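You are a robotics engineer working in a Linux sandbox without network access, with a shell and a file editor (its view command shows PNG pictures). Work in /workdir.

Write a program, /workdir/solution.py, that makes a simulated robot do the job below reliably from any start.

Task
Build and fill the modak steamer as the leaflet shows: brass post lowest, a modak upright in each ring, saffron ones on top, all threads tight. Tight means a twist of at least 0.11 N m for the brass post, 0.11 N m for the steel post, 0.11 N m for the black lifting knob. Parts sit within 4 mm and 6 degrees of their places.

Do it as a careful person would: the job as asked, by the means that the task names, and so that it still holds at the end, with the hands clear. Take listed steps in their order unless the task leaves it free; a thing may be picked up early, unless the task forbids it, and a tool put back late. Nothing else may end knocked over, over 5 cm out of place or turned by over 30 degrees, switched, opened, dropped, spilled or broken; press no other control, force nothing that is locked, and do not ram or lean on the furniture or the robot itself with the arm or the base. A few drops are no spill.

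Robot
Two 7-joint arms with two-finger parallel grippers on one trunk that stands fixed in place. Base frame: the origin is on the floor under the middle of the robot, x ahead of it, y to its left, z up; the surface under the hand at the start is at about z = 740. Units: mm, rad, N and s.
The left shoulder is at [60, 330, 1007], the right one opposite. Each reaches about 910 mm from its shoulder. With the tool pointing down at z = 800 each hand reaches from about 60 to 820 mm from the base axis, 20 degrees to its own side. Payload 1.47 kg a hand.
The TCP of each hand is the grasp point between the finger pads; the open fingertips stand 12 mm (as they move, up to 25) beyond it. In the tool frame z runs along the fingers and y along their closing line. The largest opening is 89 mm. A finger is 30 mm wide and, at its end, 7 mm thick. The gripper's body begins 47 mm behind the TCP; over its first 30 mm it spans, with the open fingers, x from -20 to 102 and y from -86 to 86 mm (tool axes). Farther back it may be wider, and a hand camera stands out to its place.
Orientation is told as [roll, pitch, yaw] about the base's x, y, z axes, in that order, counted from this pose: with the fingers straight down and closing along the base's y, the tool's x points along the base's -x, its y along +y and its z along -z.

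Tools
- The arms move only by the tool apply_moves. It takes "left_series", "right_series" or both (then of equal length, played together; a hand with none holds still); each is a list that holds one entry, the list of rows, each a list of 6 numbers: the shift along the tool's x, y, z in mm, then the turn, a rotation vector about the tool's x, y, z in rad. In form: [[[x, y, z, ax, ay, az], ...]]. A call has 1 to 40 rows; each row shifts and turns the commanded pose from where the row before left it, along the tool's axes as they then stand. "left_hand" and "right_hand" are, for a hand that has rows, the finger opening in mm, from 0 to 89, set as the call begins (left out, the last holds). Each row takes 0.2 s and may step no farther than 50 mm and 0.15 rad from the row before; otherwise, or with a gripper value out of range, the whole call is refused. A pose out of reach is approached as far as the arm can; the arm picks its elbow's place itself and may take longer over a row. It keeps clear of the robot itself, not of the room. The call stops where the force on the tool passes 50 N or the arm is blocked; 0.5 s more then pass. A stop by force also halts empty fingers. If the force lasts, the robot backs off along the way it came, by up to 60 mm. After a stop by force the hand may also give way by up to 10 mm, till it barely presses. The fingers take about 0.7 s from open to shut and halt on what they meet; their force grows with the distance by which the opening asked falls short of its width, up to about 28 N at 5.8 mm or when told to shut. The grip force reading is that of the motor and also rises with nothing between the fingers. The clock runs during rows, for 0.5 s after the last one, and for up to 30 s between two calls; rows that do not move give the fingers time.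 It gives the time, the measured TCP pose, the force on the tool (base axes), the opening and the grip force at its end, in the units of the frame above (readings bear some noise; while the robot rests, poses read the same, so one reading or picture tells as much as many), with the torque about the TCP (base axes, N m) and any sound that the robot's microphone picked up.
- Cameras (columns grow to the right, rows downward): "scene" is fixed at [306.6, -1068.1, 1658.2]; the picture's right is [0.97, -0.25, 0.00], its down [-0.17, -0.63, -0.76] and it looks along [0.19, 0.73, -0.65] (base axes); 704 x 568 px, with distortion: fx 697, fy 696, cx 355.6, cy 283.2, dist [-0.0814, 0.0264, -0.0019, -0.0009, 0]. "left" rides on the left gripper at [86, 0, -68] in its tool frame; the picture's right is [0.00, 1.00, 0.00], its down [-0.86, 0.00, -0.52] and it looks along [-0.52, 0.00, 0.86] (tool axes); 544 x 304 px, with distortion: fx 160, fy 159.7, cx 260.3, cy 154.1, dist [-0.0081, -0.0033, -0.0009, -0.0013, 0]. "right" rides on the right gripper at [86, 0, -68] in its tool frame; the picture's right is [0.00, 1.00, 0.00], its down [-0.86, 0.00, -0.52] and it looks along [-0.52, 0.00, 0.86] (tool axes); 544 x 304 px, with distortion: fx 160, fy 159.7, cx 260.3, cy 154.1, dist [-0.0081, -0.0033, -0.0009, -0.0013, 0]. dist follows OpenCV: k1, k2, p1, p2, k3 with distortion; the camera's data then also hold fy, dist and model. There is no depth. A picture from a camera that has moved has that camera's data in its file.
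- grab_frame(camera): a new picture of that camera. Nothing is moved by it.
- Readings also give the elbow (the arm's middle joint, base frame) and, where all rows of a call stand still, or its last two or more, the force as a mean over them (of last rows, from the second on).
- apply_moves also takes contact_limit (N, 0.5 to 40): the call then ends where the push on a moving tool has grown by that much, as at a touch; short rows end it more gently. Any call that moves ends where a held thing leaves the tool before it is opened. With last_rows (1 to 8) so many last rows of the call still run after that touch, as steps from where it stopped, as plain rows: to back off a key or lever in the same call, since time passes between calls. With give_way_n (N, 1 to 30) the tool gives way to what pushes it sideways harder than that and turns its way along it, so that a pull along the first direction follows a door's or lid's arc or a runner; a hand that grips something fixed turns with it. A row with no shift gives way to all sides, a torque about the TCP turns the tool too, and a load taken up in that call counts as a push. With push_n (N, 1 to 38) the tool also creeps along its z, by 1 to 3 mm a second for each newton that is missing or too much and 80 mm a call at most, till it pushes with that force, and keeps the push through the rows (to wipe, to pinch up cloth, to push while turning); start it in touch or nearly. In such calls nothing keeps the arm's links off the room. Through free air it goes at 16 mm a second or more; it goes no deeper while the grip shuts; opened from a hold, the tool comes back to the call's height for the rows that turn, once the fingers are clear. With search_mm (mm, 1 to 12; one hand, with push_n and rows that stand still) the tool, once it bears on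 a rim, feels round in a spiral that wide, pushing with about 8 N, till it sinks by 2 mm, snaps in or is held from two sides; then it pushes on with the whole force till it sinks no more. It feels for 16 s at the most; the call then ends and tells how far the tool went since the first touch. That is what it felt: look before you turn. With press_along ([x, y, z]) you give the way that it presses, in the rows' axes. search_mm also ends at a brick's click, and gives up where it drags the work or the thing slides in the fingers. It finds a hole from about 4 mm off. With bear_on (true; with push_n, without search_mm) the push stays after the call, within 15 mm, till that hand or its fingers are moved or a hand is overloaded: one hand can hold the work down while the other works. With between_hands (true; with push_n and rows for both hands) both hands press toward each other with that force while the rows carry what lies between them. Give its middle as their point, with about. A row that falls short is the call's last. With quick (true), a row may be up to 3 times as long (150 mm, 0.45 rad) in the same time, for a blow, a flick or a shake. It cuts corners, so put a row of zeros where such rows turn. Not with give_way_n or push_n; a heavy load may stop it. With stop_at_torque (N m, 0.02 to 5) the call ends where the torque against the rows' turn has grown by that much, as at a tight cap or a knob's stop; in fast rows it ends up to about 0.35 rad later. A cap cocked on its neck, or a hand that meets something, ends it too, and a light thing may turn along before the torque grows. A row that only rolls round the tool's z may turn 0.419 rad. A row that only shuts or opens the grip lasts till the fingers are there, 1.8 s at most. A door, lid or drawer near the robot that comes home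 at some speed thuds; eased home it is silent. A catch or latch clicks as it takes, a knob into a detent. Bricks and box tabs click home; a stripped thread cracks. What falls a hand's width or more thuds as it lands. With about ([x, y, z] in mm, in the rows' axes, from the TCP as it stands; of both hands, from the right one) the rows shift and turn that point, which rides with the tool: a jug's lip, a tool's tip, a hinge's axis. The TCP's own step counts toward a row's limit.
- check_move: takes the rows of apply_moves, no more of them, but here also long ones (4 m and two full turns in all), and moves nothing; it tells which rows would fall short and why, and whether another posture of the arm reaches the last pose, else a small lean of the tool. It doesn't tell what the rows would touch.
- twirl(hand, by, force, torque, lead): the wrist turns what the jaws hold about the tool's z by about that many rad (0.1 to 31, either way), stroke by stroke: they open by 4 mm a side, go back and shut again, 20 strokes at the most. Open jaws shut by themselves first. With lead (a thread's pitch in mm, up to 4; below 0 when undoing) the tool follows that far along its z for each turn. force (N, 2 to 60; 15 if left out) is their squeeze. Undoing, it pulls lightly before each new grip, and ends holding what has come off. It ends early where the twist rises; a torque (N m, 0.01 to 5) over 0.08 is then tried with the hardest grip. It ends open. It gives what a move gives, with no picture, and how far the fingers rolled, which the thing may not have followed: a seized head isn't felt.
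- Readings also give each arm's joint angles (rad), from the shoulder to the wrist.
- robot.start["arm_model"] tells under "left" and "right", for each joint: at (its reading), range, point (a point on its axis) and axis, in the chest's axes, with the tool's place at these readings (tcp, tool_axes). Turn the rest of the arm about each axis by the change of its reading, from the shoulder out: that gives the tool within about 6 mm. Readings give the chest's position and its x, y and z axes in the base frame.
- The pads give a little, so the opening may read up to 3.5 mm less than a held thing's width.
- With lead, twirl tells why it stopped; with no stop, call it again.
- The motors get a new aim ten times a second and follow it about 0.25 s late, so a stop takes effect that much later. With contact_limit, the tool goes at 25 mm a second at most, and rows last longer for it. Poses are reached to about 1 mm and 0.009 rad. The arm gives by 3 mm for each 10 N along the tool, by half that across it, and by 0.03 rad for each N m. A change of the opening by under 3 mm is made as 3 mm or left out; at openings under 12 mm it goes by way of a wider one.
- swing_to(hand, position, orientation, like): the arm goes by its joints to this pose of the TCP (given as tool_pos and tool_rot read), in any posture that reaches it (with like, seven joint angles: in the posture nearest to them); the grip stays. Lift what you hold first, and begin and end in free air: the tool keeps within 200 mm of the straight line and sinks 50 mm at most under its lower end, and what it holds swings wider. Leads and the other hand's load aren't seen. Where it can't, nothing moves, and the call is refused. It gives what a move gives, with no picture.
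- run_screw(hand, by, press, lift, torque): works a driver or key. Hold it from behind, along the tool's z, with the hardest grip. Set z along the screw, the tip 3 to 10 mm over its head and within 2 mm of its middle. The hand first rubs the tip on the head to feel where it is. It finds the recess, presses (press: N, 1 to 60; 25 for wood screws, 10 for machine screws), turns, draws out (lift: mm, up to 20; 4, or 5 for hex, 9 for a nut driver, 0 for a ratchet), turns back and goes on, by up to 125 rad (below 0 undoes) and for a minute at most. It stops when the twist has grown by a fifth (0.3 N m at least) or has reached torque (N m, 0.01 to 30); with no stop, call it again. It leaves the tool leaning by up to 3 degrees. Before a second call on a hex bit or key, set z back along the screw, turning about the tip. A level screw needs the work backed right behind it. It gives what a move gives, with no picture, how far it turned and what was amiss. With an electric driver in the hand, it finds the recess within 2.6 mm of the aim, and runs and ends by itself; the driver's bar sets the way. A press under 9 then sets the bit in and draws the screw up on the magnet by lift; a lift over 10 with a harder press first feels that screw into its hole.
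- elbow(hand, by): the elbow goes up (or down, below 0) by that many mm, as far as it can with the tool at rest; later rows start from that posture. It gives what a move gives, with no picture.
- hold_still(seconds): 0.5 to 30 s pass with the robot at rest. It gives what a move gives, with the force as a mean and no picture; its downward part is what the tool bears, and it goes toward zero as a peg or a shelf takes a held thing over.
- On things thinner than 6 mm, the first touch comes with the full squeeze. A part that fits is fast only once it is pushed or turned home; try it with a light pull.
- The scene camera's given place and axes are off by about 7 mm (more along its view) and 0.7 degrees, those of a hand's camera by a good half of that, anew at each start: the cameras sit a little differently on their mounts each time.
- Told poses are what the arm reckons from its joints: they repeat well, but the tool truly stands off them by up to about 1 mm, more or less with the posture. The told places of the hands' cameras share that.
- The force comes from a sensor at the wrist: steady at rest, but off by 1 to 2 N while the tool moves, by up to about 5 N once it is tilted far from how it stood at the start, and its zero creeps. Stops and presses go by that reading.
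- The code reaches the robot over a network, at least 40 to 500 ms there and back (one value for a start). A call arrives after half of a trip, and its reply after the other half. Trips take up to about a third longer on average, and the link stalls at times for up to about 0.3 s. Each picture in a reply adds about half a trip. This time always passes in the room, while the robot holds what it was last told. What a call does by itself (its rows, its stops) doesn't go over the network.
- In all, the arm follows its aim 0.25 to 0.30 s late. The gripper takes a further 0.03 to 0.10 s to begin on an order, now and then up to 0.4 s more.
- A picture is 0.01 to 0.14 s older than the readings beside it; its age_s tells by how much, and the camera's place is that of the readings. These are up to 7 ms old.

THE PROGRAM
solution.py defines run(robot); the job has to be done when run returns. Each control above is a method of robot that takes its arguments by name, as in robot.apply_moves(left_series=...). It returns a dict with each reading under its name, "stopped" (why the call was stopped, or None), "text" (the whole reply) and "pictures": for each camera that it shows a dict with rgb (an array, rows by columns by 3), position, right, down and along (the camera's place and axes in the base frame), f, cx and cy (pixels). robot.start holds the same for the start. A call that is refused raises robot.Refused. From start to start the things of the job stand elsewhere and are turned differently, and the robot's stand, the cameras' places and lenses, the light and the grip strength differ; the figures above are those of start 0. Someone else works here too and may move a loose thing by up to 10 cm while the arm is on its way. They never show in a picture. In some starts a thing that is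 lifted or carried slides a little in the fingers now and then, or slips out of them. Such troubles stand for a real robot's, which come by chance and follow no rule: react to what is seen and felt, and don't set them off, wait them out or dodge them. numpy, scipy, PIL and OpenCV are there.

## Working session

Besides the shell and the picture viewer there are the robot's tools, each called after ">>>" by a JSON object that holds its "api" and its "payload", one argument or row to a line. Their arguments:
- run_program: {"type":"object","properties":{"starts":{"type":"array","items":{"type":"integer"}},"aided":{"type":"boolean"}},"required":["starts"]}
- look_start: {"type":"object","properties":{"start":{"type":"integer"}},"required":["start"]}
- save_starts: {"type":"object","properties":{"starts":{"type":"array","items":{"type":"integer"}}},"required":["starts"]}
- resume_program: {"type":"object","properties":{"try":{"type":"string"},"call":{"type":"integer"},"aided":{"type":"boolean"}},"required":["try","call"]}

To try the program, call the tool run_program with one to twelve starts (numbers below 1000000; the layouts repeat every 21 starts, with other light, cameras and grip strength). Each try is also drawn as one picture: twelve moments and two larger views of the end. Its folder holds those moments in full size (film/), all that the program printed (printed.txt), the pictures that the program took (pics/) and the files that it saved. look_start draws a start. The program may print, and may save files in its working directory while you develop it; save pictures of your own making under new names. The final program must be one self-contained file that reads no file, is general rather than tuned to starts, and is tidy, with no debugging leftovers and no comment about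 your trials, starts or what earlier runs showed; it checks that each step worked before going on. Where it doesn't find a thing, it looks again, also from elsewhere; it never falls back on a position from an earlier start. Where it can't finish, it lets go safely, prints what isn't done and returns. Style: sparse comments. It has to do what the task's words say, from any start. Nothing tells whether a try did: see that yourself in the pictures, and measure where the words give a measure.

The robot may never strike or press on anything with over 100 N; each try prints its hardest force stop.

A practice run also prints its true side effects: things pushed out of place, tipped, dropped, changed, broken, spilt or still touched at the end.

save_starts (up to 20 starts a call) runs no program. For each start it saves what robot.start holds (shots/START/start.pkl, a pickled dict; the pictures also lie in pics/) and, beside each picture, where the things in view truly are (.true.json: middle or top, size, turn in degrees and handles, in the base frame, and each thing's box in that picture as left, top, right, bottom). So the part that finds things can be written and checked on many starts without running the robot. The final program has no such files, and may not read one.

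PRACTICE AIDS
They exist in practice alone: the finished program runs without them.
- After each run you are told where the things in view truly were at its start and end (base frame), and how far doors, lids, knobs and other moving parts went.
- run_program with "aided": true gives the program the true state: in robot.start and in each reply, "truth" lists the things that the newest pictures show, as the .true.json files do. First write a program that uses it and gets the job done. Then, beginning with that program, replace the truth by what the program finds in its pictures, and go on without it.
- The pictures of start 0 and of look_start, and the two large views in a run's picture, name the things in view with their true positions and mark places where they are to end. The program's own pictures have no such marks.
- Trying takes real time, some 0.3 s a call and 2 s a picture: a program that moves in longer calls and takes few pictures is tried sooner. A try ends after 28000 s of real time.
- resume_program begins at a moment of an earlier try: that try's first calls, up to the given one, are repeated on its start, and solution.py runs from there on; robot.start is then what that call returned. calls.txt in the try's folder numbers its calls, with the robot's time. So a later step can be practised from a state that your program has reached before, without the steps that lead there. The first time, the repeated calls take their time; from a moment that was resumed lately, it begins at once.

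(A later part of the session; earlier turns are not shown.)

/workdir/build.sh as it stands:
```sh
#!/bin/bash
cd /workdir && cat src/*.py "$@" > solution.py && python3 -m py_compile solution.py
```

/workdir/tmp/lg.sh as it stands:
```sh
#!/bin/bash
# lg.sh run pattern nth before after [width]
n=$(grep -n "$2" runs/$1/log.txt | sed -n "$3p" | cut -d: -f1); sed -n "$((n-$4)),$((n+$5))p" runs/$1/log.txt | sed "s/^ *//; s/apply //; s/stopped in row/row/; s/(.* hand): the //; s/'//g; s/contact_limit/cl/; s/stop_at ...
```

```bash
cd /workdir && tmp/lg.sh 052_start67 "did not go over" 1 110 0 150 | head -85; echo ...; tmp/lg.sh 052_start67 "did not go over" 1 0 100 150 | sed -n 15,100p
```

```text
#356 l 6 {cl: 3} [573.7, 296.4, 771.1] F [0.0, -0.9, -0.2] w 38.8 0.0 t801 
#357 l 4 {h: 0.0} [573.6, 296.5, 771.3] F [0.0, -0.8, -0.2] w 22.0 27.5 t804 
#358 l 2 [573.4, 296.0, 801.5] F [-0.1, -0.6, -1.2] w 22.0 27.8 t805 
> put_on_table left steel post@580.0,290.0 h0
#359 l 18 [632.5, 334.9, 867.0] F [-0.3, -0.8, -1.0] w 22.0 28.1 t809 
#360 pic 95
> set_down left .
#361 l 31 [590.3, 307.1, 849.8] F [-0.5, -0.7, -1.1] w 22.0 27.9 t817 
#362 l 11 {cl: 3} [590.4, 307.5, 795.5] F [-0.3, -0.6, -1.1] w 22.0 28.3 t820 
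#363 l 17 {cl: 2.5} [590.4, 307.6, 782.9] F [-0.6, -1.0, 0.0] w 22.0 28.6 t824 STOP row 17 force on the tool changed by as much as was asked; the comm
> let_go left T[590.02 307.36 850.24][ 0. -48. -120.]
#364 l 4 {h: 39.0} [590.4, 307.6, 782.9] F [-0.7, -1.0, -0.3] w 38.8 0.1 t826 
#365 l 5 [590.2, 307.5, 850.3] F [-0.2, -1.0, -0.7] w 38.8 0.0 t828 
> plan steel post@580.0,290.0 h0 .
< plan plan(left tilt 0 w22 -> None)
> inspect left steel post@580.0,290.0 h0
#366 l 4 {h: 89.0} [590.3, 307.3, 850.2] F [-0.3, -0.9, -0.7] w 88.8 0.1 t830 
#367 l 12 [527.6, 244.9, 856.9] F [-0.4, -0.8, -0.6] w 88.8 0.0 t833 
#368 pic 96
fit steel post@580.7,289.9 h0 0.021
fit steel post@561.9,274.9 h-139 lying 0.549
fit steel post@570.5,283.2 h37 lying 0.557
< inspect steel post@580.7,289.9 h0
> plan steel post@580.7,289.9 h0 .
< plan plan(left tilt 0 w22 -> None)
> pick left hold(steel post@580.7,289.9 h0 w22)
#369 l 4 {h: 37.0} [527.6, 244.9, 856.9] F [-0.3, -0.8, -0.6] w 36.9 0.1 t836 
#370 l 9 [581.1, 290.0, 847.7] F [-0.6, -0.7, -0.3] w 36.9 0.1 t838 
#371 pic 97
> centre left hold(steel post@580.7,289.9 h0 w22) T[580.74 289.92 792.9 ][ 0. 0. 175.6] .
#372 l 13 [580.7, 290.5, 847.3] F [-0.5, -0.8, -0.4] w 36.9 0.0 t842 
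#373 l 11 {cl: 3} [580.4, 290.9, 793.8] F [-0.5, -1.2, -0.7] w 36.9 0.1 t845 
#374 l 4 {h: 0.0} [580.5, 290.8, 794.0] F [-0.5, -1.1, -0.6] w 22.0 28.5 t847 
#375 l 4 {h: 37.0} [580.5, 290.8, 794.0] F [-0.6, -1.1, -0.8] w 36.9 0.0 t849 
#376 l 13 [580.6, 290.0, 793.5] F [-0.7, -1.1, -0.9] w 36.9 0.2 t852 
#377 l 1 {cl: 3} [580.7, 290.0, 793.5] F [-0.6, -1.3, -0.8] w 36.9 0.1 t853 
#378 l 4 {h: 0.0} [580.7, 290.0, 793.6] F [-0.7, -0.9, -0.7] w 22.0 27.8 t855 
#379 l 4 [579.9, 290.2, 847.3] F [-0.4, -0.8, -1.1] w 22.0 27.4 t857 
< fetch left
> find_stack left
#380 l 6 [608.5, 225.9, 909.2] F [-0.3, -1.4, -1.6] w 22.0 27.8 t859 
#381 pic 98
holes (40, T[631.11 98.59 833.6 ][0. 0. 2.7])
< find_stack .
top T[631.11 98.59 833.6 ][0. 0. 2.7]
#382 l 7 [630.2, 98.6, 942.7] F [-0.4, -0.9, -1.4] w 22.0 28.2 t862 
> seat left T[631.11 98.59 888.1 ][ 0. 0. 162.7] . 3.3
#383 l 8 {cl: 3} [630.7, 98.3, 903.2] F [-0.5, -1.0, -1.3] w 22.0 28.1 t864 
#384 l 19 {cl: 2.5} [631.2, 99.2, 898.8] F [-0.3, -0.4, -0.7] w 22.0 28.2 t866 STOP row 8 force on the tool changed by as much as was asked; the comma
#385 l 1 [630.4, 97.5, 908.9] F [-0.4, -1.0, -1.7] w 22.0 27.7 t867 
#386 l 2 {cl: 3} [629.0, 91.7, 904.6] F [-0.4, -0.7, -1.1] w 22.0 28.0 t869 
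#387 l 19 {cl: 2.5} [629.1, 91.2, 900.2] F [-0.1, -1.1, -0.1] w 22.0 27.9 t871 STOP row 7 force on the tool changed by as much as was asked; the comma
#388 l 1 [629.1, 92.3, 910.2] F [-0.2, -1.0, -1.3] w 22.0 27.9 t872 
#389 l 2 {cl: 3} [631.2, 98.7, 905.2] F [-0.5, -0.7, -1.3] w 22.0 27.8 t873 
#390 l 21 {cl: 2.5} [631.3, 99.2, 898.9] F [-0.5, -0.5, -0.7] w 22.0 27.8 t876 STOP row 9 force on the tool changed by as much as was asked; the comma
#391 l 1 [630.4, 98.1, 909.2] F [-0.5, -1.2, -1.1] w 22.0 27.8 t877 
#392 l 1 {cl: 3} [630.6, 99.4, 905.6] F [-0.3, -1.2, -1.1] w 22.0 27.7 t878 
#393 l 21 {cl: 2.5} [630.8, 99.5, 898.5] F [0.0, -0.6, -1.4] w 22.0 27.8 t880 STOP row 10 force on the tool changed by as much as was asked; the comma
#394 l 1 [629.9, 100.3, 908.2] F [-0.6, -0.7, -0.9] w 22.0 28.2 t882 
#395 l 1 {cl: 3} [631.8, 97.3, 905.6] F [-0.5, -1.1, -1.1] w 22.0 28.2 t882 
#396 l 21 {cl: 2.5} [631.5, 97.1, 900.3] F [-0.4, -0.8, -0.2] w 22.0 28.2 t885 STOP row 9 force on the tool changed by as much as was asked; the comma
#397 l 1 [632.1, 97.6, 910.1] F [-0.3, -0.7, -1.2] w 22.0 27.5 t886 
#398 l 2 {cl: 3} [629.7, 98.5, 905.4] F [0.0, -1.2, -1.0] w 22.0 27.9 t887 
#399 l 21 {cl: 2.5} [630.8, 99.1, 898.9] F [0.4, -0.8, 0.1] w 22.0 28.2 t890 STOP row 9 force on the tool changed by as much as was asked; the command
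#400 l 1 [628.5, 97.8, 908.9] F [-0.2, -0.8, -1.1] w 22.0 27.9 t891 
#401 l 1 {cl: 3} [629.3, 97.0, 905.8] F [-0.2, -0.8, -0.8] w 22.0 27.7 t892 
#402 l 21 {cl: 2.5} [629.7, 97.2, 900.3] F [0.1, -0.8, 0.0] w 22.0 27.5 t895 STOP row 9 force on the tool changed by as much as was asked; the command
#403 l 1 [629.8, 97.8, 909.8] F [-0.4, -1.0, -1.5] w 22.0 27.5 t896 
#404 l 2 {cl: 3} [632.3, 99.6, 905.5] F [-0.4, -1.1, -1.2] w 22.0 28.4 t897 
#405 l 21 {cl: 2.5} [632.1, 99.7, 898.9] F [-0.8, -0.5, -0.9] w 22.0 27.4 t900 STOP row 10 force on the tool changed by as much as was asked; the comm
#406 l 1 [631.6, 99.8, 909.0] F [-0.6, -0.6, -1.0] w 22.0 27.9 t901 
#407 l 1 {cl: 3} [632.8, 98.8, 906.3] F [0.1, -0.8, -1.2] w 22.0 28.4 t902 
#408 l 21 {cl: 2.5} [632.2, 98.8, 899.2] F [-0.5, -0.4, -0.6] w 22.0 28.0 t904 STOP row 9 force on the tool changed by as much as was asked; the comma
#409 l 1 [632.9, 97.8, 910.0] F [-0.6, -0.7, -1.1] w 22.0 27.4 t905 
#410 l 2 {cl: 3} [629.5, 99.8, 905.4] F [-0.1, -1.0, -1.2] w 22.0 28.2 t906 
#411 l 21 {cl: 2.5} [629.8, 99.9, 898.1] F [0.4, -0.6, -1.6] w 22.0 28.0 t909 STOP row 10 force on the tool changed by as much as was asked; the comma
#412 l 1 [628.5, 100.0, 908.8] F [-0.5, -1.0, -1.4] w 22.0 27.4 t910 
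#413 l 1 {cl: 3} [628.3, 97.1, 905.2] F [-0.5, -0.6, -1.3] w 22.0 27.6 t911 
#414 l 21 {cl: 2.5} [628.9, 97.0, 900.3] F [-0.1, -0.5, -0.4] w 22.0 28.1 t914 STOP row 9 force on the tool changed by as much as was asked; the comma
#415 l 1 [628.9, 98.4, 909.8] F [-0.2, -0.7, -1.0] w 22.0 27.8 t915 
#416 l 2 {cl: 3} [631.3, 101.2, 905.4] F [-0.6, -0.7, -1.2] w 22.0 27.9 t916 
#417 l 21 {cl: 2.5} [631.1, 100.8, 898.3] F [-0.1, -0.9, -1.5] w 22.0 27.5 t919 STOP row 9 force on the tool changed by as much as was asked; the comm
#418 l 1 [630.9, 101.1, 908.2] F [-0.4, -0.8, -0.9] w 22.0 28.0 t920 
#419 l 2 {cl: 3} [630.9, 96.3, 906.0] F [-0.1, -0.9, -1.0] w 22.0 28.0 t921 
#420 l 21 {cl: 2.5} [631.0, 96.4, 900.3] F [0.2, -0.7, -0.1] w 22.0 28.2 t924 STOP row 9 force on the tool changed by as much as was asked; the comman
...
#453 l 4 [580.4, 289.9, 847.6] F [0.0, -0.5, -1.2] w 36.9 0.1 t980 
> add_rod steel post
> clear_plate
> fetch steel post .
> inspect left steel post@580.7,289.9 h0
#454 l 4 {h: 89.0} [580.6, 290.0, 847.4] F [0.0, -0.3, -1.0] w 88.8 0.0 t982 
#455 l 5 [511.1, 295.3, 856.4] F [-0.3, -0.6, -0.8] w 88.8 0.1 t984 
#456 pic 100
fit steel post@581.6,288.9 h0 0.025
fit steel post@557.7,292.8 h174 lying 0.543
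fit steel post@569.9,292.5 h346 lying 0.549
< inspect steel post@581.6,288.9 h0
> plan steel post@581.6,288.9 h0 .
< plan plan(left tilt 0 w22 -> None)
> pick left hold(steel post@581.6,288.9 h0 w22)
#457 l 4 {h: 37.0} [511.5, 295.2, 856.6] F [-0.5, -0.7, -1.1] w 37.2 0.1 t987 
#458 l 4 [581.9, 289.4, 847.2] F [-0.2, -0.5, -1.0] w 37.2 0.1 t988 
#459 pic 101
> centre left hold(steel post@581.6,288.9 h0 w22) T[581.57 288.94 792.9 ][ 0. 0. 175.5] .
#460 l 13 [581.8, 289.2, 848.1] F [-0.2, -0.9, -0.6] w 37.2 0.0 t992 
#461 l 11 {cl: 3} [581.5, 288.9, 793.9] F [-0.4, -0.7, -0.5] w 37.2 0.1 t995 
#462 l 4 {h: 0.0} [581.5, 289.0, 793.9] F [-0.6, -0.5, -0.7] w 22.0 28.0 t997 
#463 l 4 {h: 37.0} [581.5, 289.0, 793.9] F [-0.4, -0.5, -0.8] w 36.9 0.1 t999 
#464 l 13 [581.5, 288.9, 793.0] F [-0.5, -0.8, -0.8] w 36.9 0.1 t1002 
#465 l 1 {cl: 3} [581.4, 288.6, 793.0] F [-0.5, -0.8, -0.8] w 36.9 0.0 t1004 
#466 l 4 {h: 0.0} [581.4, 288.7, 793.1] F [-0.4, -0.4, -0.9] w 22.0 28.3 t1006 
#467 l 4 [581.3, 289.4, 847.6] F [0.0, -0.8, -1.8] w 22.0 27.4 t1007 
< fetch left
> find_stack left
#468 l 6 [607.7, 226.2, 908.8] F [-0.2, -0.8, -1.6] w 22.0 28.4 t1009 
#469 pic 102
holes (40, T[631. 98.61 833.6 ][0. 0. 2.8])
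< find_stack .
top T[631. 98.61 833.6 ][0. 0. 2.8]
#470 l 7 [630.9, 98.2, 942.2] F [-0.5, -0.4, -1.7] w 22.0 27.8 t1012 
> seat left T[631. 98.61 888.1 ][ 0. 0. 162.8] . 3.3
#471 l 8 {cl: 3} [630.9, 98.6, 902.8] F [-0.1, -1.0, -1.4] w 22.0 27.4 t1015 
#472 l 19 {cl: 2.5} [631.1, 98.9, 898.3] F [0.1, 0.0, -1.1] w 22.0 27.5 t1017 STOP row 8 force on the tool changed by as much as was asked; the comman
#473 l 1 [630.7, 98.7, 908.0] F [-0.2, -0.7, -1.7] w 22.0 27.8 t1018 
#474 l 2 {cl: 3} [628.3, 91.6, 903.8] F [-0.7, -0.4, -1.4] w 22.0 27.8 t1019 
#475 l 19 {cl: 2.5} [628.7, 91.3, 900.0] F [-0.2, -0.8, -0.4] w 22.0 28.2 t1022 STOP row 7 force on the tool changed by as much as was asked; the comm
#476 l 1 [628.8, 92.3, 909.8] F [-0.3, -0.7, -2.0] w 22.0 27.6 t1023 
#477 l 2 {cl: 3} [631.1, 99.5, 904.4] F [-0.3, -0.6, -1.8] w 22.0 27.6 t1024 
#478 l 20 {cl: 2.5} [631.0, 99.5, 892.9] F [-0.3, 0.7, -1.3] w 22.0 28.1 t1027 STOP row 14 force on the tool changed by as much as was asked; the comm
> run
#479 l 13 {push_n: 5, tq: 0.09} [631.4, 98.8, 892.5] F [-3.5, 3.8, 5.2] w 22.0 28.0 t1031 
#480 l 4 {h: 33.0} [631.3, 98.8, 892.5] F [-0.5, -0.7, -0.9] w 32.8 0.0 t1034 
#481 l 27 [631.4, 97.7, 888.7] F [-0.3, -0.6, -0.8] w 32.8 0.0 t1040 
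#482 l 4 {h: 0.0} [631.3, 97.5, 888.5] F [-1.1, -0.6, -1.1] w 22.0 28.0 t1042 
#483 l 27 {push_n: 5, tq: 0.09} [634.4, 99.7, 887.9] F [3.4, 1.2, 3.6] w 22.0 28.1 t1049 
#484 l 4 {h: 33.0} [634.5, 99.7, 888.0] F [-0.4, -0.5, -0.9] w 32.8 0.0 t1051 
#485 l 28 [628.6, 97.2, 887.3] F [-0.7, -0.7, -1.0] w 32.8 0.0 t1058 
#486 l 1 [633.0, 99.0, 891.5] F [-0.6, -1.0, -0.7] w 32.8 0.1 t1059 
#487 l 4 {h: 0.0} [633.2, 98.7, 891.8] F [0.4, -1.3, -0.5] w 22.0 27.7 t1060 
#488 l 26 {push_n: 5, tq: 0.09} [632.8, 97.2, 891.1] F [0.1, -0.5, 4.1] w 22.0 28.3 t1066 
#489 l 4 {h: 33.0} [632.7, 97.3, 891.2] F [-0.2, -0.7, -0.8] w 32.8 0.0 t1069 
#490 l 28 [633.0, 99.3, 887.4] F [-0.4, -1.1, -0.7] w 32.8 0.0 t1075 
#491 l 1 [631.8, 98.6, 891.9] F [-0.3, -0.9, -0.8] w 32.8 0.1 t1076 
#492 l 4 {h: 0.0} [632.4, 98.6, 892.5] F [0.6, -1.1, -0.4] w 22.0 28.2 t1078 
#493 l 26 {push_n: 5, tq: 0.09} [632.1, 97.8, 891.8] F [-1.1, -1.4, 4.9] w 22.0 27.8 t1084 
#494 l 4 {h: 33.0} [632.1, 97.8, 891.8] F [-0.5, -0.6, -0.7] w 32.8 0.0 t1086 
#495 l 28 [632.6, 98.9, 888.7] F [-0.7, -0.8, -0.8] w 32.8 0.1 t1093 
#496 l 4 {h: 0.0} [632.5, 99.1, 888.3] F [-1.2, -0.9, -1.0] w 22.0 27.9 t1095 
#497 l 27 {push_n: 5, tq: 0.09} [632.2, 97.4, 887.5] F [-2.8, -1.4, 5.6] w 22.0 27.9 t1101 
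#498 l 4 {h: 33.0} [632.2, 97.3, 887.5] F [-0.5, -0.8, -0.7] w 32.8 0.0 t1103 
#499 l 28 [632.0, 99.2, 887.0] F [-0.9, -1.0, -0.4] w 32.8 0.1 t1110 
#500 l 1 [632.0, 98.0, 892.8] F [-0.5, -0.8, -0.8] w 32.8 0.0 t1111 
#501 l 4 {h: 0.0} [632.3, 98.2, 892.7] F [0.0, -0.7, -0.9] w 22.0 27.8 t1113 
#502 l 26 {push_n: 5, tq: 0.09} [632.5, 98.2, 892.2] F [-2.9, 0.5, 5.0] w 22.0 27.5 t1119 
#503 l 4 {h: 33.0} [632.5, 98.2, 892.2] F [-0.5, -0.6, -0.7] w 32.8 0.1 t1121 
#504 l 28 [632.8, 98.3, 887.9] F [-0.4, -0.6, -1.1] w 32.8 0.1 t1128 
#505 l 4 {h: 0.0} [632.2, 97.5, 887.7] F [-0.4, -0.8, -1.1] w 22.0 27.7 t1129 
#506 l 26 {push_n: 5, tq: 0.09} [632.8, 98.6, 887.1] F [-0.3, -0.6, 5.1] w 22.0 27.4 t1135 
#507 l 4 {h: 33.0} [632.9, 98.6, 887.1] F [-0.8, -0.7, -0.8] w 32.8 0.1 t1138 
#508 l 28 [630.7, 97.0, 887.3] F [-0.3, -0.7, -0.9] w 32.8 0.0 t1144 
#509 l 1 [632.4, 98.5, 892.5] F [-1.0, -0.9, -1.0] w 32.8 0.1 t1145 
#510 l 4 {h: 0.0} [632.5, 98.6, 892.2] F [-1.4, -0.7, -0.9] w 21.6 28.3 t1147 
#511 l 27 {push_n: 5, tq: 0.09} [633.1, 97.8, 892.4] F [-1.7, -0.5, 0.1] w 22.0 27.8 t1150 STOP row 14 torque grew by the amount asked; the commanded 
#512 l 4 {h: 33.0} [633.1, 98.1, 892.1] F [-1.1, -0.3, -0.7] w 32.8 0.0 t1152 
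#513 l 13 [633.1, 97.8, 891.7] F [-0.6, -0.9, -1.2] w 32.8 0.0 t1156 
#514 l 4 {h: 0.0} [632.9, 98.0, 891.7] F [-0.3, -1.2, -1.0] w 22.0 28.3 t1157 
> tighten
#515 l 1 {push_n: 5} [633.0, 97.8, 891.7] F [-1.9, -0.7, 2.1] w 22.0 26.8 t1158 
#516 l 1 {push_n: 5} [632.9, 97.3, 891.7] F [-2.8, -0.5, 3.8] w 22.0 27.8 t1159 
#517 l 1 {push_n: 5} [632.8, 97.4, 891.6] F [-3.4, -1.4, 4.8] w 22.0 28.0 t1160 
< tighten True
```

```bash
cd /workdir && ./build.sh && md5sum solution.py && wc -l solution.py && grep -n -E "open\(|np\.load|pickle|truth|imwrite|savez|_inject|TODO|debug|start [0-9]" solution.py; grep -n "print(" solution.py; grep -n "#" solution.py | cut -c1-170; python3 -m pyflakes solution.py 2>&1 | head; rm -rf src_053 && cp -r src src_053
```

```text
1dea433725269859cfd035ef502dd292  solution.py
1977 solution.py
1927:            print(f"{name}: {trouble}")
1974:        print(f"gave up: {error!r}")
1977:    print("not done: " + ", ".join(left) if left else "the steamer is built and filled")
30:# ---------------------------------------------------------------- geometry
114:# ---------------------------------------------------------------- pictures
238:# ---------------------------------------------------------------- parts
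240:# Each solid is a list of convex pieces, each a list of (radius, height) turned about the z axis.
318:# ---------------------------------------------------------------- finding things
320:LEVEL = (0, 1, 5)  # how a level plate is free to move: along x and y, and about z
595:# ---------------------------------------------------------------- ways to hold things
684:    # Taken askew or near an end, a rod shifts as the fingers shut: good enough to lay it down somewhere better.
696:# ---------------------------------------------------------------- arms
976:        # The commanded pose cannot be read, so its estimate is drawn toward the readings, which scatter round it.
1003:        # Jaws that stop less than 2 mm short of their order hunt for it, and that dents a modak.
1019:# ---------------------------------------------------------------- the table and what is known of it
1169:        # In a heap it has no outline of its own.
1174:        # Shadow may hide the pleats. A fallen modak rests either on its tip or on its belly.
1358:        # Seen from above, a rod on the stud shows little outline, and it is in the way of all else.
1391:# ---------------------------------------------------------------- threads
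1436:        # A grip off the axis would rock the stack.
1480:# ---------------------------------------------------------------- the job
1484:AHEAD = 8  # tightening a rod drags an upper plate round by about this much
1485:RUN_UP = 24  # from where the fingers come down beside the base to where they push it
1752:            # A rod that has slid down in the fingers meets the stud earlier.
python3.13: No module named pyflakes
```

>>> {"api": "run_program", "payload": {
  "starts": [84,85,86,87,89,90,91,92,93,94,95,96]
}}

```text
start 84: the program ran to its end; ended at 1740 s after 767 calls; force stops 0; side effects: none; picture: runs/053_start84/film.png
truly, at the start (base frame, mm): steamer base middle [620.0, -50.0, 763.0], turned -90.0 degrees; steamer plate middle [507.0, 173.0, 747.0], turned -123.0 degrees; white modak middle [519.0, -171.0, 761.0], turned -167.0 degrees; white modak middle [734.0, -297.0, 761.0], turned -178.0 degrees; white modak middle [564.0, -367.0, 761.0], turned 107.0 degrees; white modak middle [611.0, -184.0, 761.0], turned 165.0 degrees; steamer plate middle [696.0, 435.0, 747.0], turned -34.0 degrees; white modak middle [745.0, -29.0, 761.0], turned 79.0 degrees; white modak middle [509.0, -440.0, 761.0], turned -174.0 degrees; white modak middle [812.0, -293.0, 761.0], turned -104.0 degrees; white modak middle [781.0, -218.0, 761.0], turned 0.0 degrees; steamer plate middle [760.0, 190.0, 747.0], turned -65.0 degrees; saffron modak middle [455.0, -246.0, 761.0], turned 47.0 degrees; saffron modak middle [420.0, -364.0, 761.0], turned -63.0 degrees; saffron modak middle [689.0, -449.0, 761.0], turned -5.0 degrees; saffron modak middle [449.0, -12.0, 761.0], turned -53.0 degrees
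truly, at the end (base frame, mm): steamer base middle [623.0, -51.0, 763.0], turned -94.0 degrees; steamer plate middle [624.0, -51.0, 779.0], turned -94.0 degrees; white modak middle [574.0, -50.0, 796.0], turned 169.0 degrees; white modak middle [674.0, -61.0, 857.0], turned 103.0 degrees; white modak middle [620.0, -99.0, 796.0], turned -154.0 degrees; steamer plate middle [624.0, -51.0, 840.0], turned -9.0 degrees; white modak middle [676.0, -56.0, 796.0], turned 52.0 degrees; white modak middle [575.0, -45.0, 857.0], turned -114.0 degrees; white modak middle [616.0, -101.0, 857.0], turned 72.0 degrees; steamer plate middle [622.0, -51.0, 901.0], turned -102.0 degrees; saffron modak middle [632.0, -2.0, 918.0], turned 115.0 degrees; saffron modak middle [671.0, -63.0, 918.0], turned -68.0 degrees; saffron modak middle [574.0, -44.0, 918.0], turned -6.0 degrees; saffron modak middle [612.0, -99.0, 918.0], turned -17.0 degrees; brass post middle [623.0, -51.0, 811.0], turned 73.0 degrees; steel post middle [623.0, -51.0, 872.0], turned -117.0 degrees
the steamer is built and filled

start 85: the program ran to its end; ended at 1878 s after 771 calls; force stops 0; side effects: none; picture: runs/053_start85/film.png
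truly, at the start (base frame, mm): steamer base middle [698.0, 94.0, 763.0], turned 0.0 degrees; steamer plate middle [546.0, 318.0, 747.0], turned -99.0 degrees; white modak middle [562.0, -24.0, 761.0], turned -97.0 degrees; white modak middle [766.0, -76.0, 761.0], turned 136.0 degrees; white modak middle [654.0, -138.0, 761.0], turned 47.0 degrees; white modak middle [836.0, -202.0, 761.0], turned -142.0 degrees; steamer plate middle [732.0, 579.0, 747.0], turned 7.0 degrees; white modak middle [870.0, -48.0, 761.0], turned 87.0 degrees; white modak middle [758.0, -249.0, 761.0], turned -163.0 degrees; white modak middle [712.0, -355.0, 761.0], turned -103.0 degrees; white modak middle [632.0, -354.0, 761.0], turned -115.0 degrees; steamer plate middle [803.0, 340.0, 747.0], turned -49.0 degrees; saffron modak middle [498.0, 89.0, 761.0], turned -129.0 degrees; saffron modak middle [560.0, -233.0, 761.0], turned 109.0 degrees; saffron modak middle [472.0, -88.0, 761.0], turned -98.0 degrees; saffron modak middle [467.0, -233.0, 761.0], turned -77.0 degrees
truly, at the end (base frame, mm): steamer base middle [702.0, 91.0, 763.0], turned -4.0 degrees; steamer plate middle [702.0, 91.0, 779.0], turned -93.0 degrees; white modak middle [700.0, 40.0, 796.0], turned -157.0 degrees; white modak middle [652.0, 94.0, 796.0], turned 25.0 degrees; white modak middle [694.0, 40.0, 857.0], turned -82.0 degrees; steamer plate middle [702.0, 91.0, 840.0], turned -100.0 degrees; white modak middle [654.0, 100.0, 857.0], turned 44.0 degrees; white modak middle [712.0, 140.0, 857.0], turned 157.0 degrees; white modak middle [751.0, 81.0, 857.0], turned -61.0 degrees; white modak middle [752.0, 87.0, 796.0], turned -60.0 degrees; steamer plate middle [701.0, 92.0, 901.0], turned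 -93.0 degrees; saffron modak middle [699.0, 41.0, 918.0], turned 127.0 degrees; saffron modak middle [651.0, 94.0, 918.0], turned 151.0 degrees; saffron modak middle [705.0, 140.0, 918.0], turned -136.0 degrees; saffron modak middle [752.0, 87.0, 918.0], turned -26.0 degrees; brass post middle [702.0, 91.0, 811.0], turned -89.0 degrees
saffron modak: stopped in row 4 (left hand): the held thing left the tool; the commanded pose is now the measured one
the steamer is built and filled

start 86: the program ran to its end; ended at 1698 s after 773 calls; force stops 0; side effects: none; picture: runs/053_start86/film.png
truly, at the start (base frame, mm): steamer base middle [620.0, 150.0, 763.0], turned -90.0 degrees; steamer plate middle [536.0, 360.0, 747.0], turned -90.0 degrees; white modak middle [775.0, -19.0, 761.0], turned -78.0 degrees; white modak middle [695.0, -173.0, 761.0], turned 47.0 degrees; white modak middle [556.0, -294.0, 761.0], turned -49.0 degrees; white modak middle [529.0, -30.0, 761.0], turned 176.0 degrees; steamer plate middle [560.0, 641.0, 747.0], turned 1.0 degrees; white modak middle [609.0, -165.0, 761.0], turned -37.0 degrees; white modak middle [488.0, -95.0, 761.0], turned -57.0 degrees; white modak middle [474.0, 121.0, 761.0], turned 166.0 degrees; white modak middle [677.0, -245.0, 761.0], turned 109.0 degrees; steamer plate middle [811.0, 365.0, 747.0], turned -73.0 degrees; saffron modak middle [468.0, 206.0, 761.0], turned -83.0 degrees; saffron modak middle [719.0, -97.0, 761.0], turned -127.0 degrees; saffron modak middle [793.0, -185.0, 761.0], turned -105.0 degrees; saffron modak middle [701.0, -6.0, 761.0], turned 120.0 degrees
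truly, at the end (base frame, mm): steamer base middle [620.0, 148.0, 763.0], turned -93.0 degrees; steamer plate middle [620.0, 148.0, 779.0], turned 176.0 degrees; white modak middle [571.0, 152.0, 857.0], turned -107.0 degrees; white modak middle [615.0, 98.0, 857.0], turned 118.0 degrees; white modak middle [571.0, 149.0, 796.0], turned -55.0 degrees; white modak middle [616.0, 97.0, 796.0], turned 130.0 degrees; steamer plate middle [620.0, 149.0, 840.0], turned -95.0 degrees; white modak middle [670.0, 143.0, 857.0], turned 0.0 degrees; white modak middle [623.0, 197.0, 796.0], turned -109.0 degrees; white modak middle [670.0, 143.0, 796.0], turned -171.0 degrees; white modak middle [624.0, 196.0, 857.0], turned -143.0 degrees; steamer plate middle [621.0, 149.0, 901.0], turned 174.0 degrees; saffron modak middle [670.0, 144.0, 918.0], turned -112.0 degrees; saffron modak middle [627.0, 197.0, 918.0], turned 170.0 degrees; saffron modak middle [572.0, 151.0, 918.0], turned -122.0 degrees; saffron modak middle [616.0, 98.0, 918.0], turned -130.0 degrees
steel post: stopped in row 4 (left hand): the held thing left the tool; the commanded pose is now the measured one
plate: the plate slipped out
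the steamer is built and filled

start 87: the program ran to its end; ended at 1597 s after 713 calls; force stops 0; side effects: none; picture: runs/053_start87/film.png
truly, at the start (base frame, mm): steamer base middle [613.0, 64.0, 763.0], turned -91.0 degrees; steamer plate middle [543.0, 284.0, 747.0], turned -170.0 degrees; white modak middle [757.0, -132.0, 761.0], turned 105.0 degrees; white modak middle [670.0, -108.0, 761.0], turned 67.0 degrees; white modak middle [754.0, -212.0, 761.0], turned 113.0 degrees; white modak middle [532.0, -268.0, 761.0], turned 162.0 degrees; steamer plate middle [518.0, 514.0, 747.0], turned 94.0 degrees; white modak middle [667.0, -200.0, 761.0], turned 80.0 degrees; white modak middle [605.0, -363.0, 761.0], turned 164.0 degrees; white modak middle [472.0, -60.0, 761.0], turned 157.0 degrees; white modak middle [565.0, -84.0, 761.0], turned 33.0 degrees; steamer plate middle [864.0, 339.0, 747.0], turned -12.0 degrees; saffron modak middle [475.0, 47.0, 761.0], turned 58.0 degrees; saffron modak middle [355.0, -166.0, 761.0], turned -148.0 degrees; saffron modak middle [496.0, -337.0, 761.0], turned 152.0 degrees; saffron modak middle [759.0, -321.0, 761.0], turned 106.0 degrees
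truly, at the end (base frame, mm): steamer base middle [614.0, 60.0, 763.0], turned -94.0 degrees; steamer plate middle [614.0, 60.0, 779.0], turned 178.0 degrees; white modak middle [565.0, 67.0, 857.0], turned 80.0 degrees; white modak middle [664.0, 50.0, 857.0], turned 17.0 degrees; white modak middle [605.0, 12.0, 857.0], turned -176.0 degrees; white modak middle [665.0, 56.0, 796.0], turned 152.0 degrees; steamer plate middle [613.0, 60.0, 840.0], turned -10.0 degrees; white modak middle [623.0, 110.0, 857.0], turned 139.0 degrees; white modak middle [565.0, 62.0, 796.0], turned 164.0 degrees; white modak middle [611.0, 10.0, 796.0], turned 95.0 degrees; steamer plate middle [613.0, 60.0, 901.0], turned -9.0 degrees; saffron modak middle [620.0, 111.0, 918.0], turned 94.0 degrees; saffron modak middle [662.0, 52.0, 918.0], turned -97.0 degrees; saffron modak middle [606.0, 10.0, 918.0], turned -126.0 degrees; saffron modak middle [566.0, 67.0, 918.0], turned 96.0 degrees; brass post middle [614.0, 60.0, 811.0], turned 49.0 degrees
the steamer is built and filled

start 89: the program ran to its end; ended at 2050 s after 966 calls; force stops 0; side effects: none; picture: runs/053_start89/film.png
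truly, at the start (base frame, mm): steamer base middle [620.0, -79.0, 763.0], turned -90.0 degrees; steamer plate middle [508.0, 121.0, 747.0], turned -106.0 degrees; white modak middle [533.0, -398.0, 761.0], turned -68.0 degrees; white modak middle [768.0, -375.0, 761.0], turned 165.0 degrees; white modak middle [441.0, -176.0, 761.0], turned -8.0 degrees; white modak middle [799.0, -152.0, 761.0], turned -46.0 degrees; steamer plate middle [720.0, 359.0, 747.0], turned -100.0 degrees; white modak middle [517.0, -288.0, 761.0], turned 74.0 degrees; white modak middle [583.0, -333.0, 761.0], turned -98.0 degrees; white modak middle [384.0, -250.0, 761.0], turned 32.0 degrees; white modak middle [651.0, -345.0, 761.0], turned -41.0 degrees; steamer plate middle [789.0, 159.0, 747.0], turned -55.0 degrees; saffron modak middle [771.0, -262.0, 761.0], turned 124.0 degrees; saffron modak middle [413.0, -31.0, 761.0], turned -98.0 degrees; saffron modak middle [486.0, -39.0, 761.0], turned -168.0 degrees; saffron modak middle [698.0, -467.0, 761.0], turned 54.0 degrees
truly, at the end (base frame, mm): steamer base middle [620.0, -81.0, 763.0], turned -93.0 degrees; steamer plate middle [620.0, -81.0, 779.0], turned -2.0 degrees; white modak middle [574.0, -80.0, 796.0], turned -80.0 degrees; white modak middle [611.0, -130.0, 857.0], turned -123.0 degrees; white modak middle [621.0, -31.0, 796.0], turned 57.0 degrees; white modak middle [574.0, -75.0, 857.0], turned -69.0 degrees; steamer plate middle [620.0, -81.0, 840.0], turned 80.0 degrees; white modak middle [621.0, -129.0, 796.0], turned 154.0 degrees; white modak middle [671.0, -90.0, 857.0], turned -105.0 degrees; white modak middle [670.0, -85.0, 796.0], turned 16.0 degrees; white modak middle [627.0, -30.0, 857.0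], turned 20.0 degrees; steamer plate middle [620.0, -80.0, 901.0], turned -103.0 degrees; saffron modak middle [572.0, -71.0, 918.0], turned 104.0 degrees; saffron modak middle [670.0, -94.0, 918.0], turned -151.0 degrees; saffron modak middle [631.0, -29.0, 918.0], turned -114.0 degrees; saffron modak middle [609.0, -130.0, 918.0], turned 143.0 degrees
plate: stopped in row 26 (left hand): the held thing left the tool; the commanded pose is now the measured one
plate: the plate did not come to sit over the stud
white modak: a modak does not stand in the middle of its ring
knob: stopped in row 24 (right hand): the held thing left the tool; the commanded pose is now the measured one
knob: stopped in row 5 (right hand): the held thing left the tool; the commanded pose is now the measured one
the steamer is built and filled

start 90: the program ran to its end; ended at 1560 s after 751 calls; force stops 0; side effects: none; picture: runs/053_start90/film.png
truly, at the start (base frame, mm): steamer base middle [620.0, 0.0, 763.0], turned -90.0 degrees; steamer plate middle [546.0, 209.0, 747.0], turned -6.0 degrees; white modak middle [647.0, -164.0, 761.0], turned 33.0 degrees; white modak middle [400.0, -28.0, 761.0], turned -95.0 degrees; white modak middle [560.0, -213.0, 761.0], turned 10.0 degrees; white modak middle [742.0, -343.0, 761.0], turned 85.0 degrees; steamer plate middle [618.0, 467.0, 747.0], turned -93.0 degrees; white modak middle [473.0, -118.0, 761.0], turned 40.0 degrees; white modak middle [774.0, -206.0, 761.0], turned -39.0 degrees; white modak middle [814.0, -98.0, 761.0], turned 123.0 degrees; white modak middle [661.0, -293.0, 761.0], turned -53.0 degrees; steamer plate middle [781.0, 228.0, 747.0], turned -40.0 degrees; saffron modak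 middle [539.0, -129.0, 761.0], turned -173.0 degrees; saffron modak middle [584.0, -301.0, 761.0], turned 165.0 degrees; saffron modak middle [399.0, -230.0, 761.0], turned 52.0 degrees; saffron modak middle [694.0, -452.0, 761.0], turned 63.0 degrees
truly, at the end (base frame, mm): steamer base middle [628.0, 0.0, 763.0], turned -94.0 degrees; steamer plate middle [628.0, 0.0, 779.0], turned 86.0 degrees; white modak middle [626.0, -52.0, 796.0], turned 102.0 degrees; white modak middle [677.0, -3.0, 796.0], turned -138.0 degrees; white modak middle [579.0, 3.0, 796.0], turned -7.0 degrees; white modak middle [634.0, 48.0, 857.0], turned 171.0 degrees; steamer plate middle [628.0, 0.0, 901.0], turned -97.0 degrees; white modak middle [625.0, -51.0, 857.0], turned 37.0 degrees; white modak middle [580.0, 4.0, 857.0], turned 111.0 degrees; white modak middle [678.0, -6.0, 857.0], turned -61.0 degrees; steamer plate middle [628.0, 0.0, 840.0], turned -95.0 degrees; saffron modak middle [634.0, 49.0, 918.0], turned 174.0 degrees; saffron modak middle [623.0, -52.0, 918.0], turned -114.0 degrees; saffron modak middle [678.0, -7.0, 918.0], turned 103.0 degrees; saffron modak middle [578.0, 5.0, 918.0], turned 68.0 degrees; brass post middle [628.0, 0.0, 811.0], turned -128.0 degrees
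plate: the plate has moved
the steamer is built and filled

start 91: the program ran to its end; ended at 2621 s after 1160 calls; force stops 0; side effects: none; picture: runs/053_start91/film.png
truly, at the start (base frame, mm): steamer base middle [509.0, 167.0, 763.0], turned 98.0 degrees; steamer plate middle [508.0, 399.0, 747.0], turned 178.0 degrees; white modak middle [512.0, -209.0, 761.0], turned 102.0 degrees; white modak middle [604.0, -110.0, 761.0], turned -100.0 degrees; white modak middle [632.0, -273.0, 761.0], turned 132.0 degrees; white modak middle [314.0, -224.0, 761.0], turned -112.0 degrees; steamer plate middle [577.0, 649.0, 747.0], turned 41.0 degrees; white modak middle [819.0, 54.0, 761.0], turned 161.0 degrees; white modak middle [816.0, -31.0, 761.0], turned 17.0 degrees; white modak middle [692.0, -22.0, 761.0], turned 64.0 degrees; white modak middle [806.0, -135.0, 761.0], turned -78.0 degrees; steamer plate middle [744.0, 363.0, 747.0], turned -40.0 degrees; saffron modak middle [561.0, -26.0, 761.0], turned -142.0 degrees; saffron modak middle [324.0, -149.0, 761.0], turned 133.0 degrees; saffron modak middle [701.0, 53.0, 761.0], turned 23.0 degrees; saffron modak middle [392.0, -81.0, 761.0], turned -89.0 degrees
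truly, at the end (base frame, mm): steamer base middle [512.0, 166.0, 763.0], turned 95.0 degrees; steamer plate middle [512.0, 166.0, 779.0], turned 87.0 degrees; white modak middle [464.0, 168.0, 796.0], turned -125.0 degrees; white modak middle [509.0, 117.0, 796.0], turned -146.0 degrees; white modak middle [561.0, 163.0, 796.0], turned -48.0 degrees; steamer plate middle [512.0, 166.0, 840.0], turned -3.0 degrees; white modak middle [509.0, 115.0, 857.0], turned 88.0 degrees; white modak middle [464.0, 167.0, 857.0], turned -12.0 degrees; white modak middle [563.0, 163.0, 857.0], turned 93.0 degrees; white modak middle [514.0, 215.0, 857.0], turned -29.0 degrees; steamer plate middle [511.0, 166.0, 901.0], turned 176.0 degrees; saffron modak middle [508.0, 115.0, 918.0], turned -84.0 degrees; saffron modak middle [562.0, 161.0, 918.0], turned -169.0 degrees; saffron modak middle [463.0, 169.0, 918.0], turned 36.0 degrees; saffron modak middle [514.0, 215.0, 918.0], turned -136.0 degrees; steel post middle [512.0, 166.0, 872.0], turned -26.0 degrees
brass post: stopped in row 6 (left hand): the held thing left the tool; the commanded pose is now the measured one
steel post: stopped in row 4 (left hand): the held thing left the tool; the commanded pose is now the measured one
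steel post: stopped in row 4 (left hand): the held thing left the tool; the commanded pose is now the measured one
white modak: stopped in row 8 (right hand): the held thing left the tool; the commanded pose is now the measured one
saffron modak: stopped in row 11 (left hand): the held thing left the tool; the commanded pose is now the measured one
saffron modak: stopped in row 13 (left hand): the held thing left the tool; the commanded pose is now the measured one
saffron modak: stopped in row 10 (left hand): the held thing left the tool; the commanded pose is now the measured one
the steamer is built and filled

start 92: the program ran to its end; ended at 1680 s after 812 calls; force stops 0; side effects: none; picture: runs/053_start92/film.png
truly, at the start (base frame, mm): steamer base middle [645.0, 51.0, 763.0], turned -95.0 degrees; steamer plate middle [575.0, 245.0, 747.0], turned -90.0 degrees; white modak middle [403.0, 46.0, 761.0], turned 65.0 degrees; white modak middle [607.0, -94.0, 761.0], turned 175.0 degrees; white modak middle [729.0, -163.0, 761.0], turned -145.0 degrees; white modak middle [630.0, -284.0, 761.0], turned 91.0 degrees; steamer plate middle [590.0, 445.0, 747.0], turned 150.0 degrees; white modak middle [411.0, -282.0, 761.0], turned -121.0 degrees; white modak middle [643.0, -178.0, 761.0], turned 47.0 degrees; white modak middle [824.0, -247.0, 761.0], turned -57.0 degrees; white modak middle [484.0, -22.0, 761.0], turned -42.0 degrees; steamer plate middle [884.0, 299.0, 747.0], turned -68.0 degrees; saffron modak middle [720.0, 254.0, 761.0], turned -30.0 degrees; saffron modak middle [433.0, -161.0, 761.0], turned -94.0 degrees; saffron modak middle [509.0, -232.0, 761.0], turned -86.0 degrees; saffron modak middle [738.0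, -264.0, 761.0], turned 48.0 degrees
truly, at the end (base frame, mm): steamer base middle [646.0, 53.0, 763.0], turned -99.0 degrees; steamer plate middle [646.0, 53.0, 779.0], turned -4.0 degrees; white modak middle [650.0, 104.0, 796.0], turned 21.0 degrees; white modak middle [643.0, 2.0, 796.0], turned 119.0 degrees; white modak middle [641.0, 4.0, 857.0], turned -76.0 degrees; white modak middle [695.0, 50.0, 857.0], turned 70.0 degrees; steamer plate middle [645.0, 53.0, 840.0], turned 174.0 degrees; white modak middle [697.0, 50.0, 796.0], turned -65.0 degrees; white modak middle [648.0, 104.0, 857.0], turned 118.0 degrees; white modak middle [595.0, 59.0, 857.0], turned -69.0 degrees; white modak middle [598.0, 57.0, 796.0], turned -11.0 degrees; steamer plate middle [645.0, 52.0, 901.0], turned -94.0 degrees; saffron modak middle [642.0, 4.0, 918.0], turned -117.0 degrees; saffron modak middle [696.0, 49.0, 918.0], turned -47.0 degrees; saffron modak middle [649.0, 102.0, 918.0], turned -129.0 degrees; saffron modak middle [595.0, 57.0, 918.0], turned 39.0 degrees
brass post: stopped in row 4 (left hand): the held thing left the tool; the commanded pose is now the measured one
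knob: stopped in row 8 (left hand): the held thing left the tool; the commanded pose is now the measured one
the steamer is built and filled

start 93: the program ran to its end; ended at 2055 s after 1000 calls; force stops 0; side effects: none; picture: runs/053_start93/film.png
truly, at the start (base frame, mm): steamer base middle [620.0, 250.0, 763.0], turned -90.0 degrees; steamer plate middle [371.0, 397.0, 747.0], turned 49.0 degrees; white modak middle [439.0, 241.0, 761.0], turned 105.0 degrees; white modak middle [604.0, -244.0, 761.0], turned -174.0 degrees; white modak middle [692.0, 56.0, 761.0], turned 86.0 degrees; white modak middle [364.0, 31.0, 761.0], turned -54.0 degrees; steamer plate middle [703.0, 697.0, 747.0], turned -12.0 degrees; white modak middle [751.0, 105.0, 761.0], turned -180.0 degrees; white modak middle [773.0, -89.0, 761.0], turned 36.0 degrees; white modak middle [438.0, -50.0, 761.0], turned -90.0 degrees; white modak middle [478.0, 117.0, 761.0], turned -57.0 degrees; steamer plate middle [700.0, 503.0, 747.0], turned -1.0 degrees; saffron modak middle [526.0, -28.0, 761.0], turned -162.0 degrees; saffron modak middle [677.0, 123.0, 761.0], turned 150.0 degrees; saffron modak middle [563.0, -148.0, 761.0], turned -64.0 degrees; saffron modak middle [775.0, -2.0, 761.0], turned 129.0 degrees
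truly, at the end (base frame, mm): steamer base middle [620.0, 248.0, 763.0], turned -92.0 degrees; steamer plate middle [620.0, 248.0, 779.0], turned -2.0 degrees; white modak middle [671.0, 250.0, 796.0], turned 112.0 degrees; white modak middle [671.0, 243.0, 857.0], turned 35.0 degrees; white modak middle [624.0, 297.0, 857.0], turned 81.0 degrees; white modak middle [623.0, 298.0, 796.0], turned -102.0 degrees; steamer plate middle [620.0, 248.0, 901.0], turned 171.0 degrees; white modak middle [615.0, 198.0, 857.0], turned 103.0 degrees; white modak middle [570.0, 253.0, 857.0], turned 2.0 degrees; white modak middle [572.0, 250.0, 796.0], turned -47.0 degrees; white modak middle [618.0, 197.0, 796.0], turned -122.0 degrees; steamer plate middle [620.0, 248.0, 840.0], turned -95.0 degrees; saffron modak middle [628.0, 299.0, 918.0], turned -54.0 degrees; saffron modak middle [614.0, 199.0, 918.0], turned 86.0 degrees; saffron modak middle [671.0, 240.0, 918.0], turned -27.0 degrees; saffron modak middle [571.0, 255.0, 918.0], turned 146.0 degrees
brass post: stopped in row 5 (left hand): the held thing left the tool; the commanded pose is now the measured one
white modak: the white modak slipped out
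white modak: stopped in row 4 (right hand): the held thing left the tool; the commanded pose is now the measured one
plate: stopped in row 6 (left hand): the held thing left the tool; the commanded pose is now the measured one
plate: the plate slipped out
saffron modak: stopped in row 4 (left hand): the held thing left the tool; the commanded pose is now the measured one
the steamer is built and filled

start 94: the program ran to its end; ended at 1629 s after 768 calls; force stops 0; side effects: none; picture: runs/053_start94/film.png
truly, at the start (base frame, mm): steamer base middle [620.0, 150.0, 763.0], turned -90.0 degrees; steamer plate middle [434.0, 378.0, 747.0], turned -159.0 degrees; white modak middle [795.0, -83.0, 761.0], turned 81.0 degrees; white modak middle [554.0, 12.0, 761.0], turned 122.0 degrees; white modak middle [763.0, -152.0, 761.0], turned -110.0 degrees; white modak middle [794.0, 1.0, 761.0], turned -165.0 degrees; steamer plate middle [640.0, 590.0, 747.0], turned 99.0 degrees; white modak middle [409.0, -158.0, 761.0], turned 124.0 degrees; white modak middle [609.0, -190.0, 761.0], turned -90.0 degrees; white modak middle [581.0, -68.0, 761.0], turned 24.0 degrees; white modak middle [657.0, -57.0, 761.0], turned -161.0 degrees; steamer plate middle [681.0, 375.0, 747.0], turned -58.0 degrees; saffron modak middle [465.0, 221.0, 761.0], turned 74.0 degrees; saffron modak middle [611.0, -315.0, 761.0], turned -169.0 degrees; saffron modak middle [459.0, 2.0, 761.0], turned -24.0 degrees; saffron modak middle [356.0, 60.0, 761.0], turned 54.0 degrees
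truly, at the end (base frame, mm): steamer base middle [623.0, 147.0, 763.0], turned -93.0 degrees; steamer plate middle [623.0, 147.0, 779.0], turned 177.0 degrees; white modak middle [619.0, 95.0, 857.0], turned 146.0 degrees; white modak middle [621.0, 96.0, 796.0], turned 62.0 degrees; white modak middle [631.0, 195.0, 857.0], turned -52.0 degrees; white modak middle [574.0, 152.0, 857.0], turned 172.0 degrees; steamer plate middle [623.0, 147.0, 901.0], turned -12.0 degrees; white modak middle [672.0, 144.0, 796.0], turned 176.0 degrees; white modak middle [573.0, 148.0, 796.0], turned 59.0 degrees; white modak middle [673.0, 139.0, 857.0], turned -136.0 degrees; steamer plate middle [623.0, 147.0, 840.0], turned -97.0 degrees; saffron modak middle [634.0, 195.0, 918.0], turned -42.0 degrees; saffron modak middle [576.0, 156.0, 918.0], turned 148.0 degrees; saffron modak middle [613.0, 97.0, 918.0], turned -86.0 degrees; saffron modak middle [673.0, 135.0, 918.0], turned 85.0 degrees; brass post middle [623.0, 147.0, 811.0], turned 143.0 degrees
brass post: the brass post has moved
the steamer is built and filled

start 95: the program ran to its end; ended at 1467 s after 694 calls; force stops 0; side effects: none; picture: runs/053_start95/film.png
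truly, at the start (base frame, mm): steamer base middle [617.0, 126.0, 763.0], turned -90.0 degrees; steamer plate middle [463.0, 383.0, 747.0], turned 130.0 degrees; white modak middle [340.0, -27.0, 761.0], turned -35.0 degrees; white modak middle [403.0, 118.0, 761.0], turned -13.0 degrees; white modak middle [706.0, -171.0, 761.0], turned -178.0 degrees; white modak middle [424.0, -196.0, 761.0], turned 3.0 degrees; steamer plate middle [471.0, 624.0, 747.0], turned -170.0 degrees; white modak middle [576.0, -29.0, 761.0], turned 140.0 degrees; white modak middle [809.0, 133.0, 761.0], turned -123.0 degrees; white modak middle [493.0, 67.0, 761.0], turned -73.0 degrees; white modak middle [584.0, -119.0, 761.0], turned -12.0 degrees; steamer plate middle [699.0, 352.0, 747.0], turned 180.0 degrees; saffron modak middle [643.0, -161.0, 761.0], turned -1.0 degrees; saffron modak middle [649.0, -305.0, 761.0], turned 135.0 degrees; saffron modak middle [799.0, -9.0, 761.0], turned 47.0 degrees; saffron modak middle [667.0, -77.0, 761.0], turned -94.0 degrees
truly, at the end (base frame, mm): steamer base middle [618.0, 126.0, 763.0], turned -92.0 degrees; steamer plate middle [618.0, 126.0, 779.0], turned 89.0 degrees; white modak middle [569.0, 127.0, 796.0], turned 15.0 degrees; white modak middle [620.0, 176.0, 796.0], turned -73.0 degrees; white modak middle [615.0, 78.0, 857.0], turned -107.0 degrees; white modak middle [669.0, 124.0, 796.0], turned 57.0 degrees; steamer plate middle [618.0, 127.0, 840.0], turned 86.0 degrees; white modak middle [669.0, 124.0, 857.0], turned -169.0 degrees; white modak middle [569.0, 131.0, 857.0], turned -112.0 degrees; white modak middle [617.0, 76.0, 796.0], turned -123.0 degrees; white modak middle [622.0, 177.0, 857.0], turned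 -55.0 degrees; steamer plate middle [618.0, 126.0, 901.0], turned 86.0 degrees; saffron modak middle [624.0, 178.0, 918.0], turned -54.0 degrees; saffron modak middle [667.0, 124.0, 918.0], turned 89.0 degrees; saffron modak middle [568.0, 131.0, 918.0], turned 29.0 degrees; saffron modak middle [615.0, 76.0, 918.0], turned -155.0 degrees
the steamer is built and filled

start 96: the program ran to its end; ended at 1805 s after 837 calls; force stops 0; side effects: none; picture: runs/053_start96/film.png
truly, at the start (base frame, mm): steamer base middle [612.0, 37.0, 763.0], turned -91.0 degrees; steamer plate middle [482.0, 251.0, 747.0], turned -67.0 degrees; white modak middle [451.0, -75.0, 761.0], turned -143.0 degrees; white modak middle [464.0, 88.0, 761.0], turned -32.0 degrees; white modak middle [419.0, -159.0, 761.0], turned -30.0 degrees; white modak middle [800.0, -187.0, 761.0], turned -166.0 degrees; steamer plate middle [694.0, 536.0, 747.0], turned 59.0 degrees; white modak middle [685.0, -148.0, 761.0], turned 130.0 degrees; white modak middle [578.0, -263.0, 761.0], turned 60.0 degrees; white modak middle [339.0, -251.0, 761.0], turned -164.0 degrees; white modak middle [590.0, -383.0, 761.0], turned -71.0 degrees; steamer plate middle [706.0, 281.0, 747.0], turned -63.0 degrees; saffron modak middle [508.0, -289.0, 761.0], turned -170.0 degrees; saffron modak middle [662.0, -265.0, 761.0], turned 52.0 degrees; saffron modak middle [756.0, -412.0, 761.0], turned -33.0 degrees; saffron modak middle [614.0, -157.0, 761.0], turned 179.0 degrees
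truly, at the end (base frame, mm): steamer base middle [612.0, 37.0, 763.0], turned -92.0 degrees; steamer plate middle [612.0, 37.0, 779.0], turned -91.0 degrees; white modak middle [610.0, -13.0, 796.0], turned 171.0 degrees; white modak middle [612.0, 87.0, 796.0], turned -92.0 degrees; white modak middle [562.0, 39.0, 796.0], turned 22.0 degrees; white modak middle [564.0, 42.0, 857.0], turned -178.0 degrees; steamer plate middle [612.0, 38.0, 901.0], turned -8.0 degrees; white modak middle [607.0, -13.0, 857.0], turned -16.0 degrees; white modak middle [662.0, 33.0, 857.0], turned 47.0 degrees; white modak middle [662.0, 37.0, 796.0], turned -100.0 degrees; white modak middle [616.0, 88.0, 857.0], turned 20.0 degrees; steamer plate middle [612.0, 37.0, 840.0], turned -95.0 degrees; saffron modak middle [663.0, 30.0, 918.0], turned -173.0 degrees; saffron modak middle [606.0, -12.0, 918.0], turned 128.0 degrees; saffron modak middle [562.0, 43.0, 918.0], turned -33.0 degrees; saffron modak middle [618.0, 89.0, 918.0], turned -115.0 degrees
brass post: could not get a good hold of the brass post
white modak: stopped in row 7 (right hand): the held thing left the tool; the commanded pose is now the measured one
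white modak: stopped in row 7 (right hand): the held thing left the tool; the commanded pose is now the measured one
the steamer is built and filled
```

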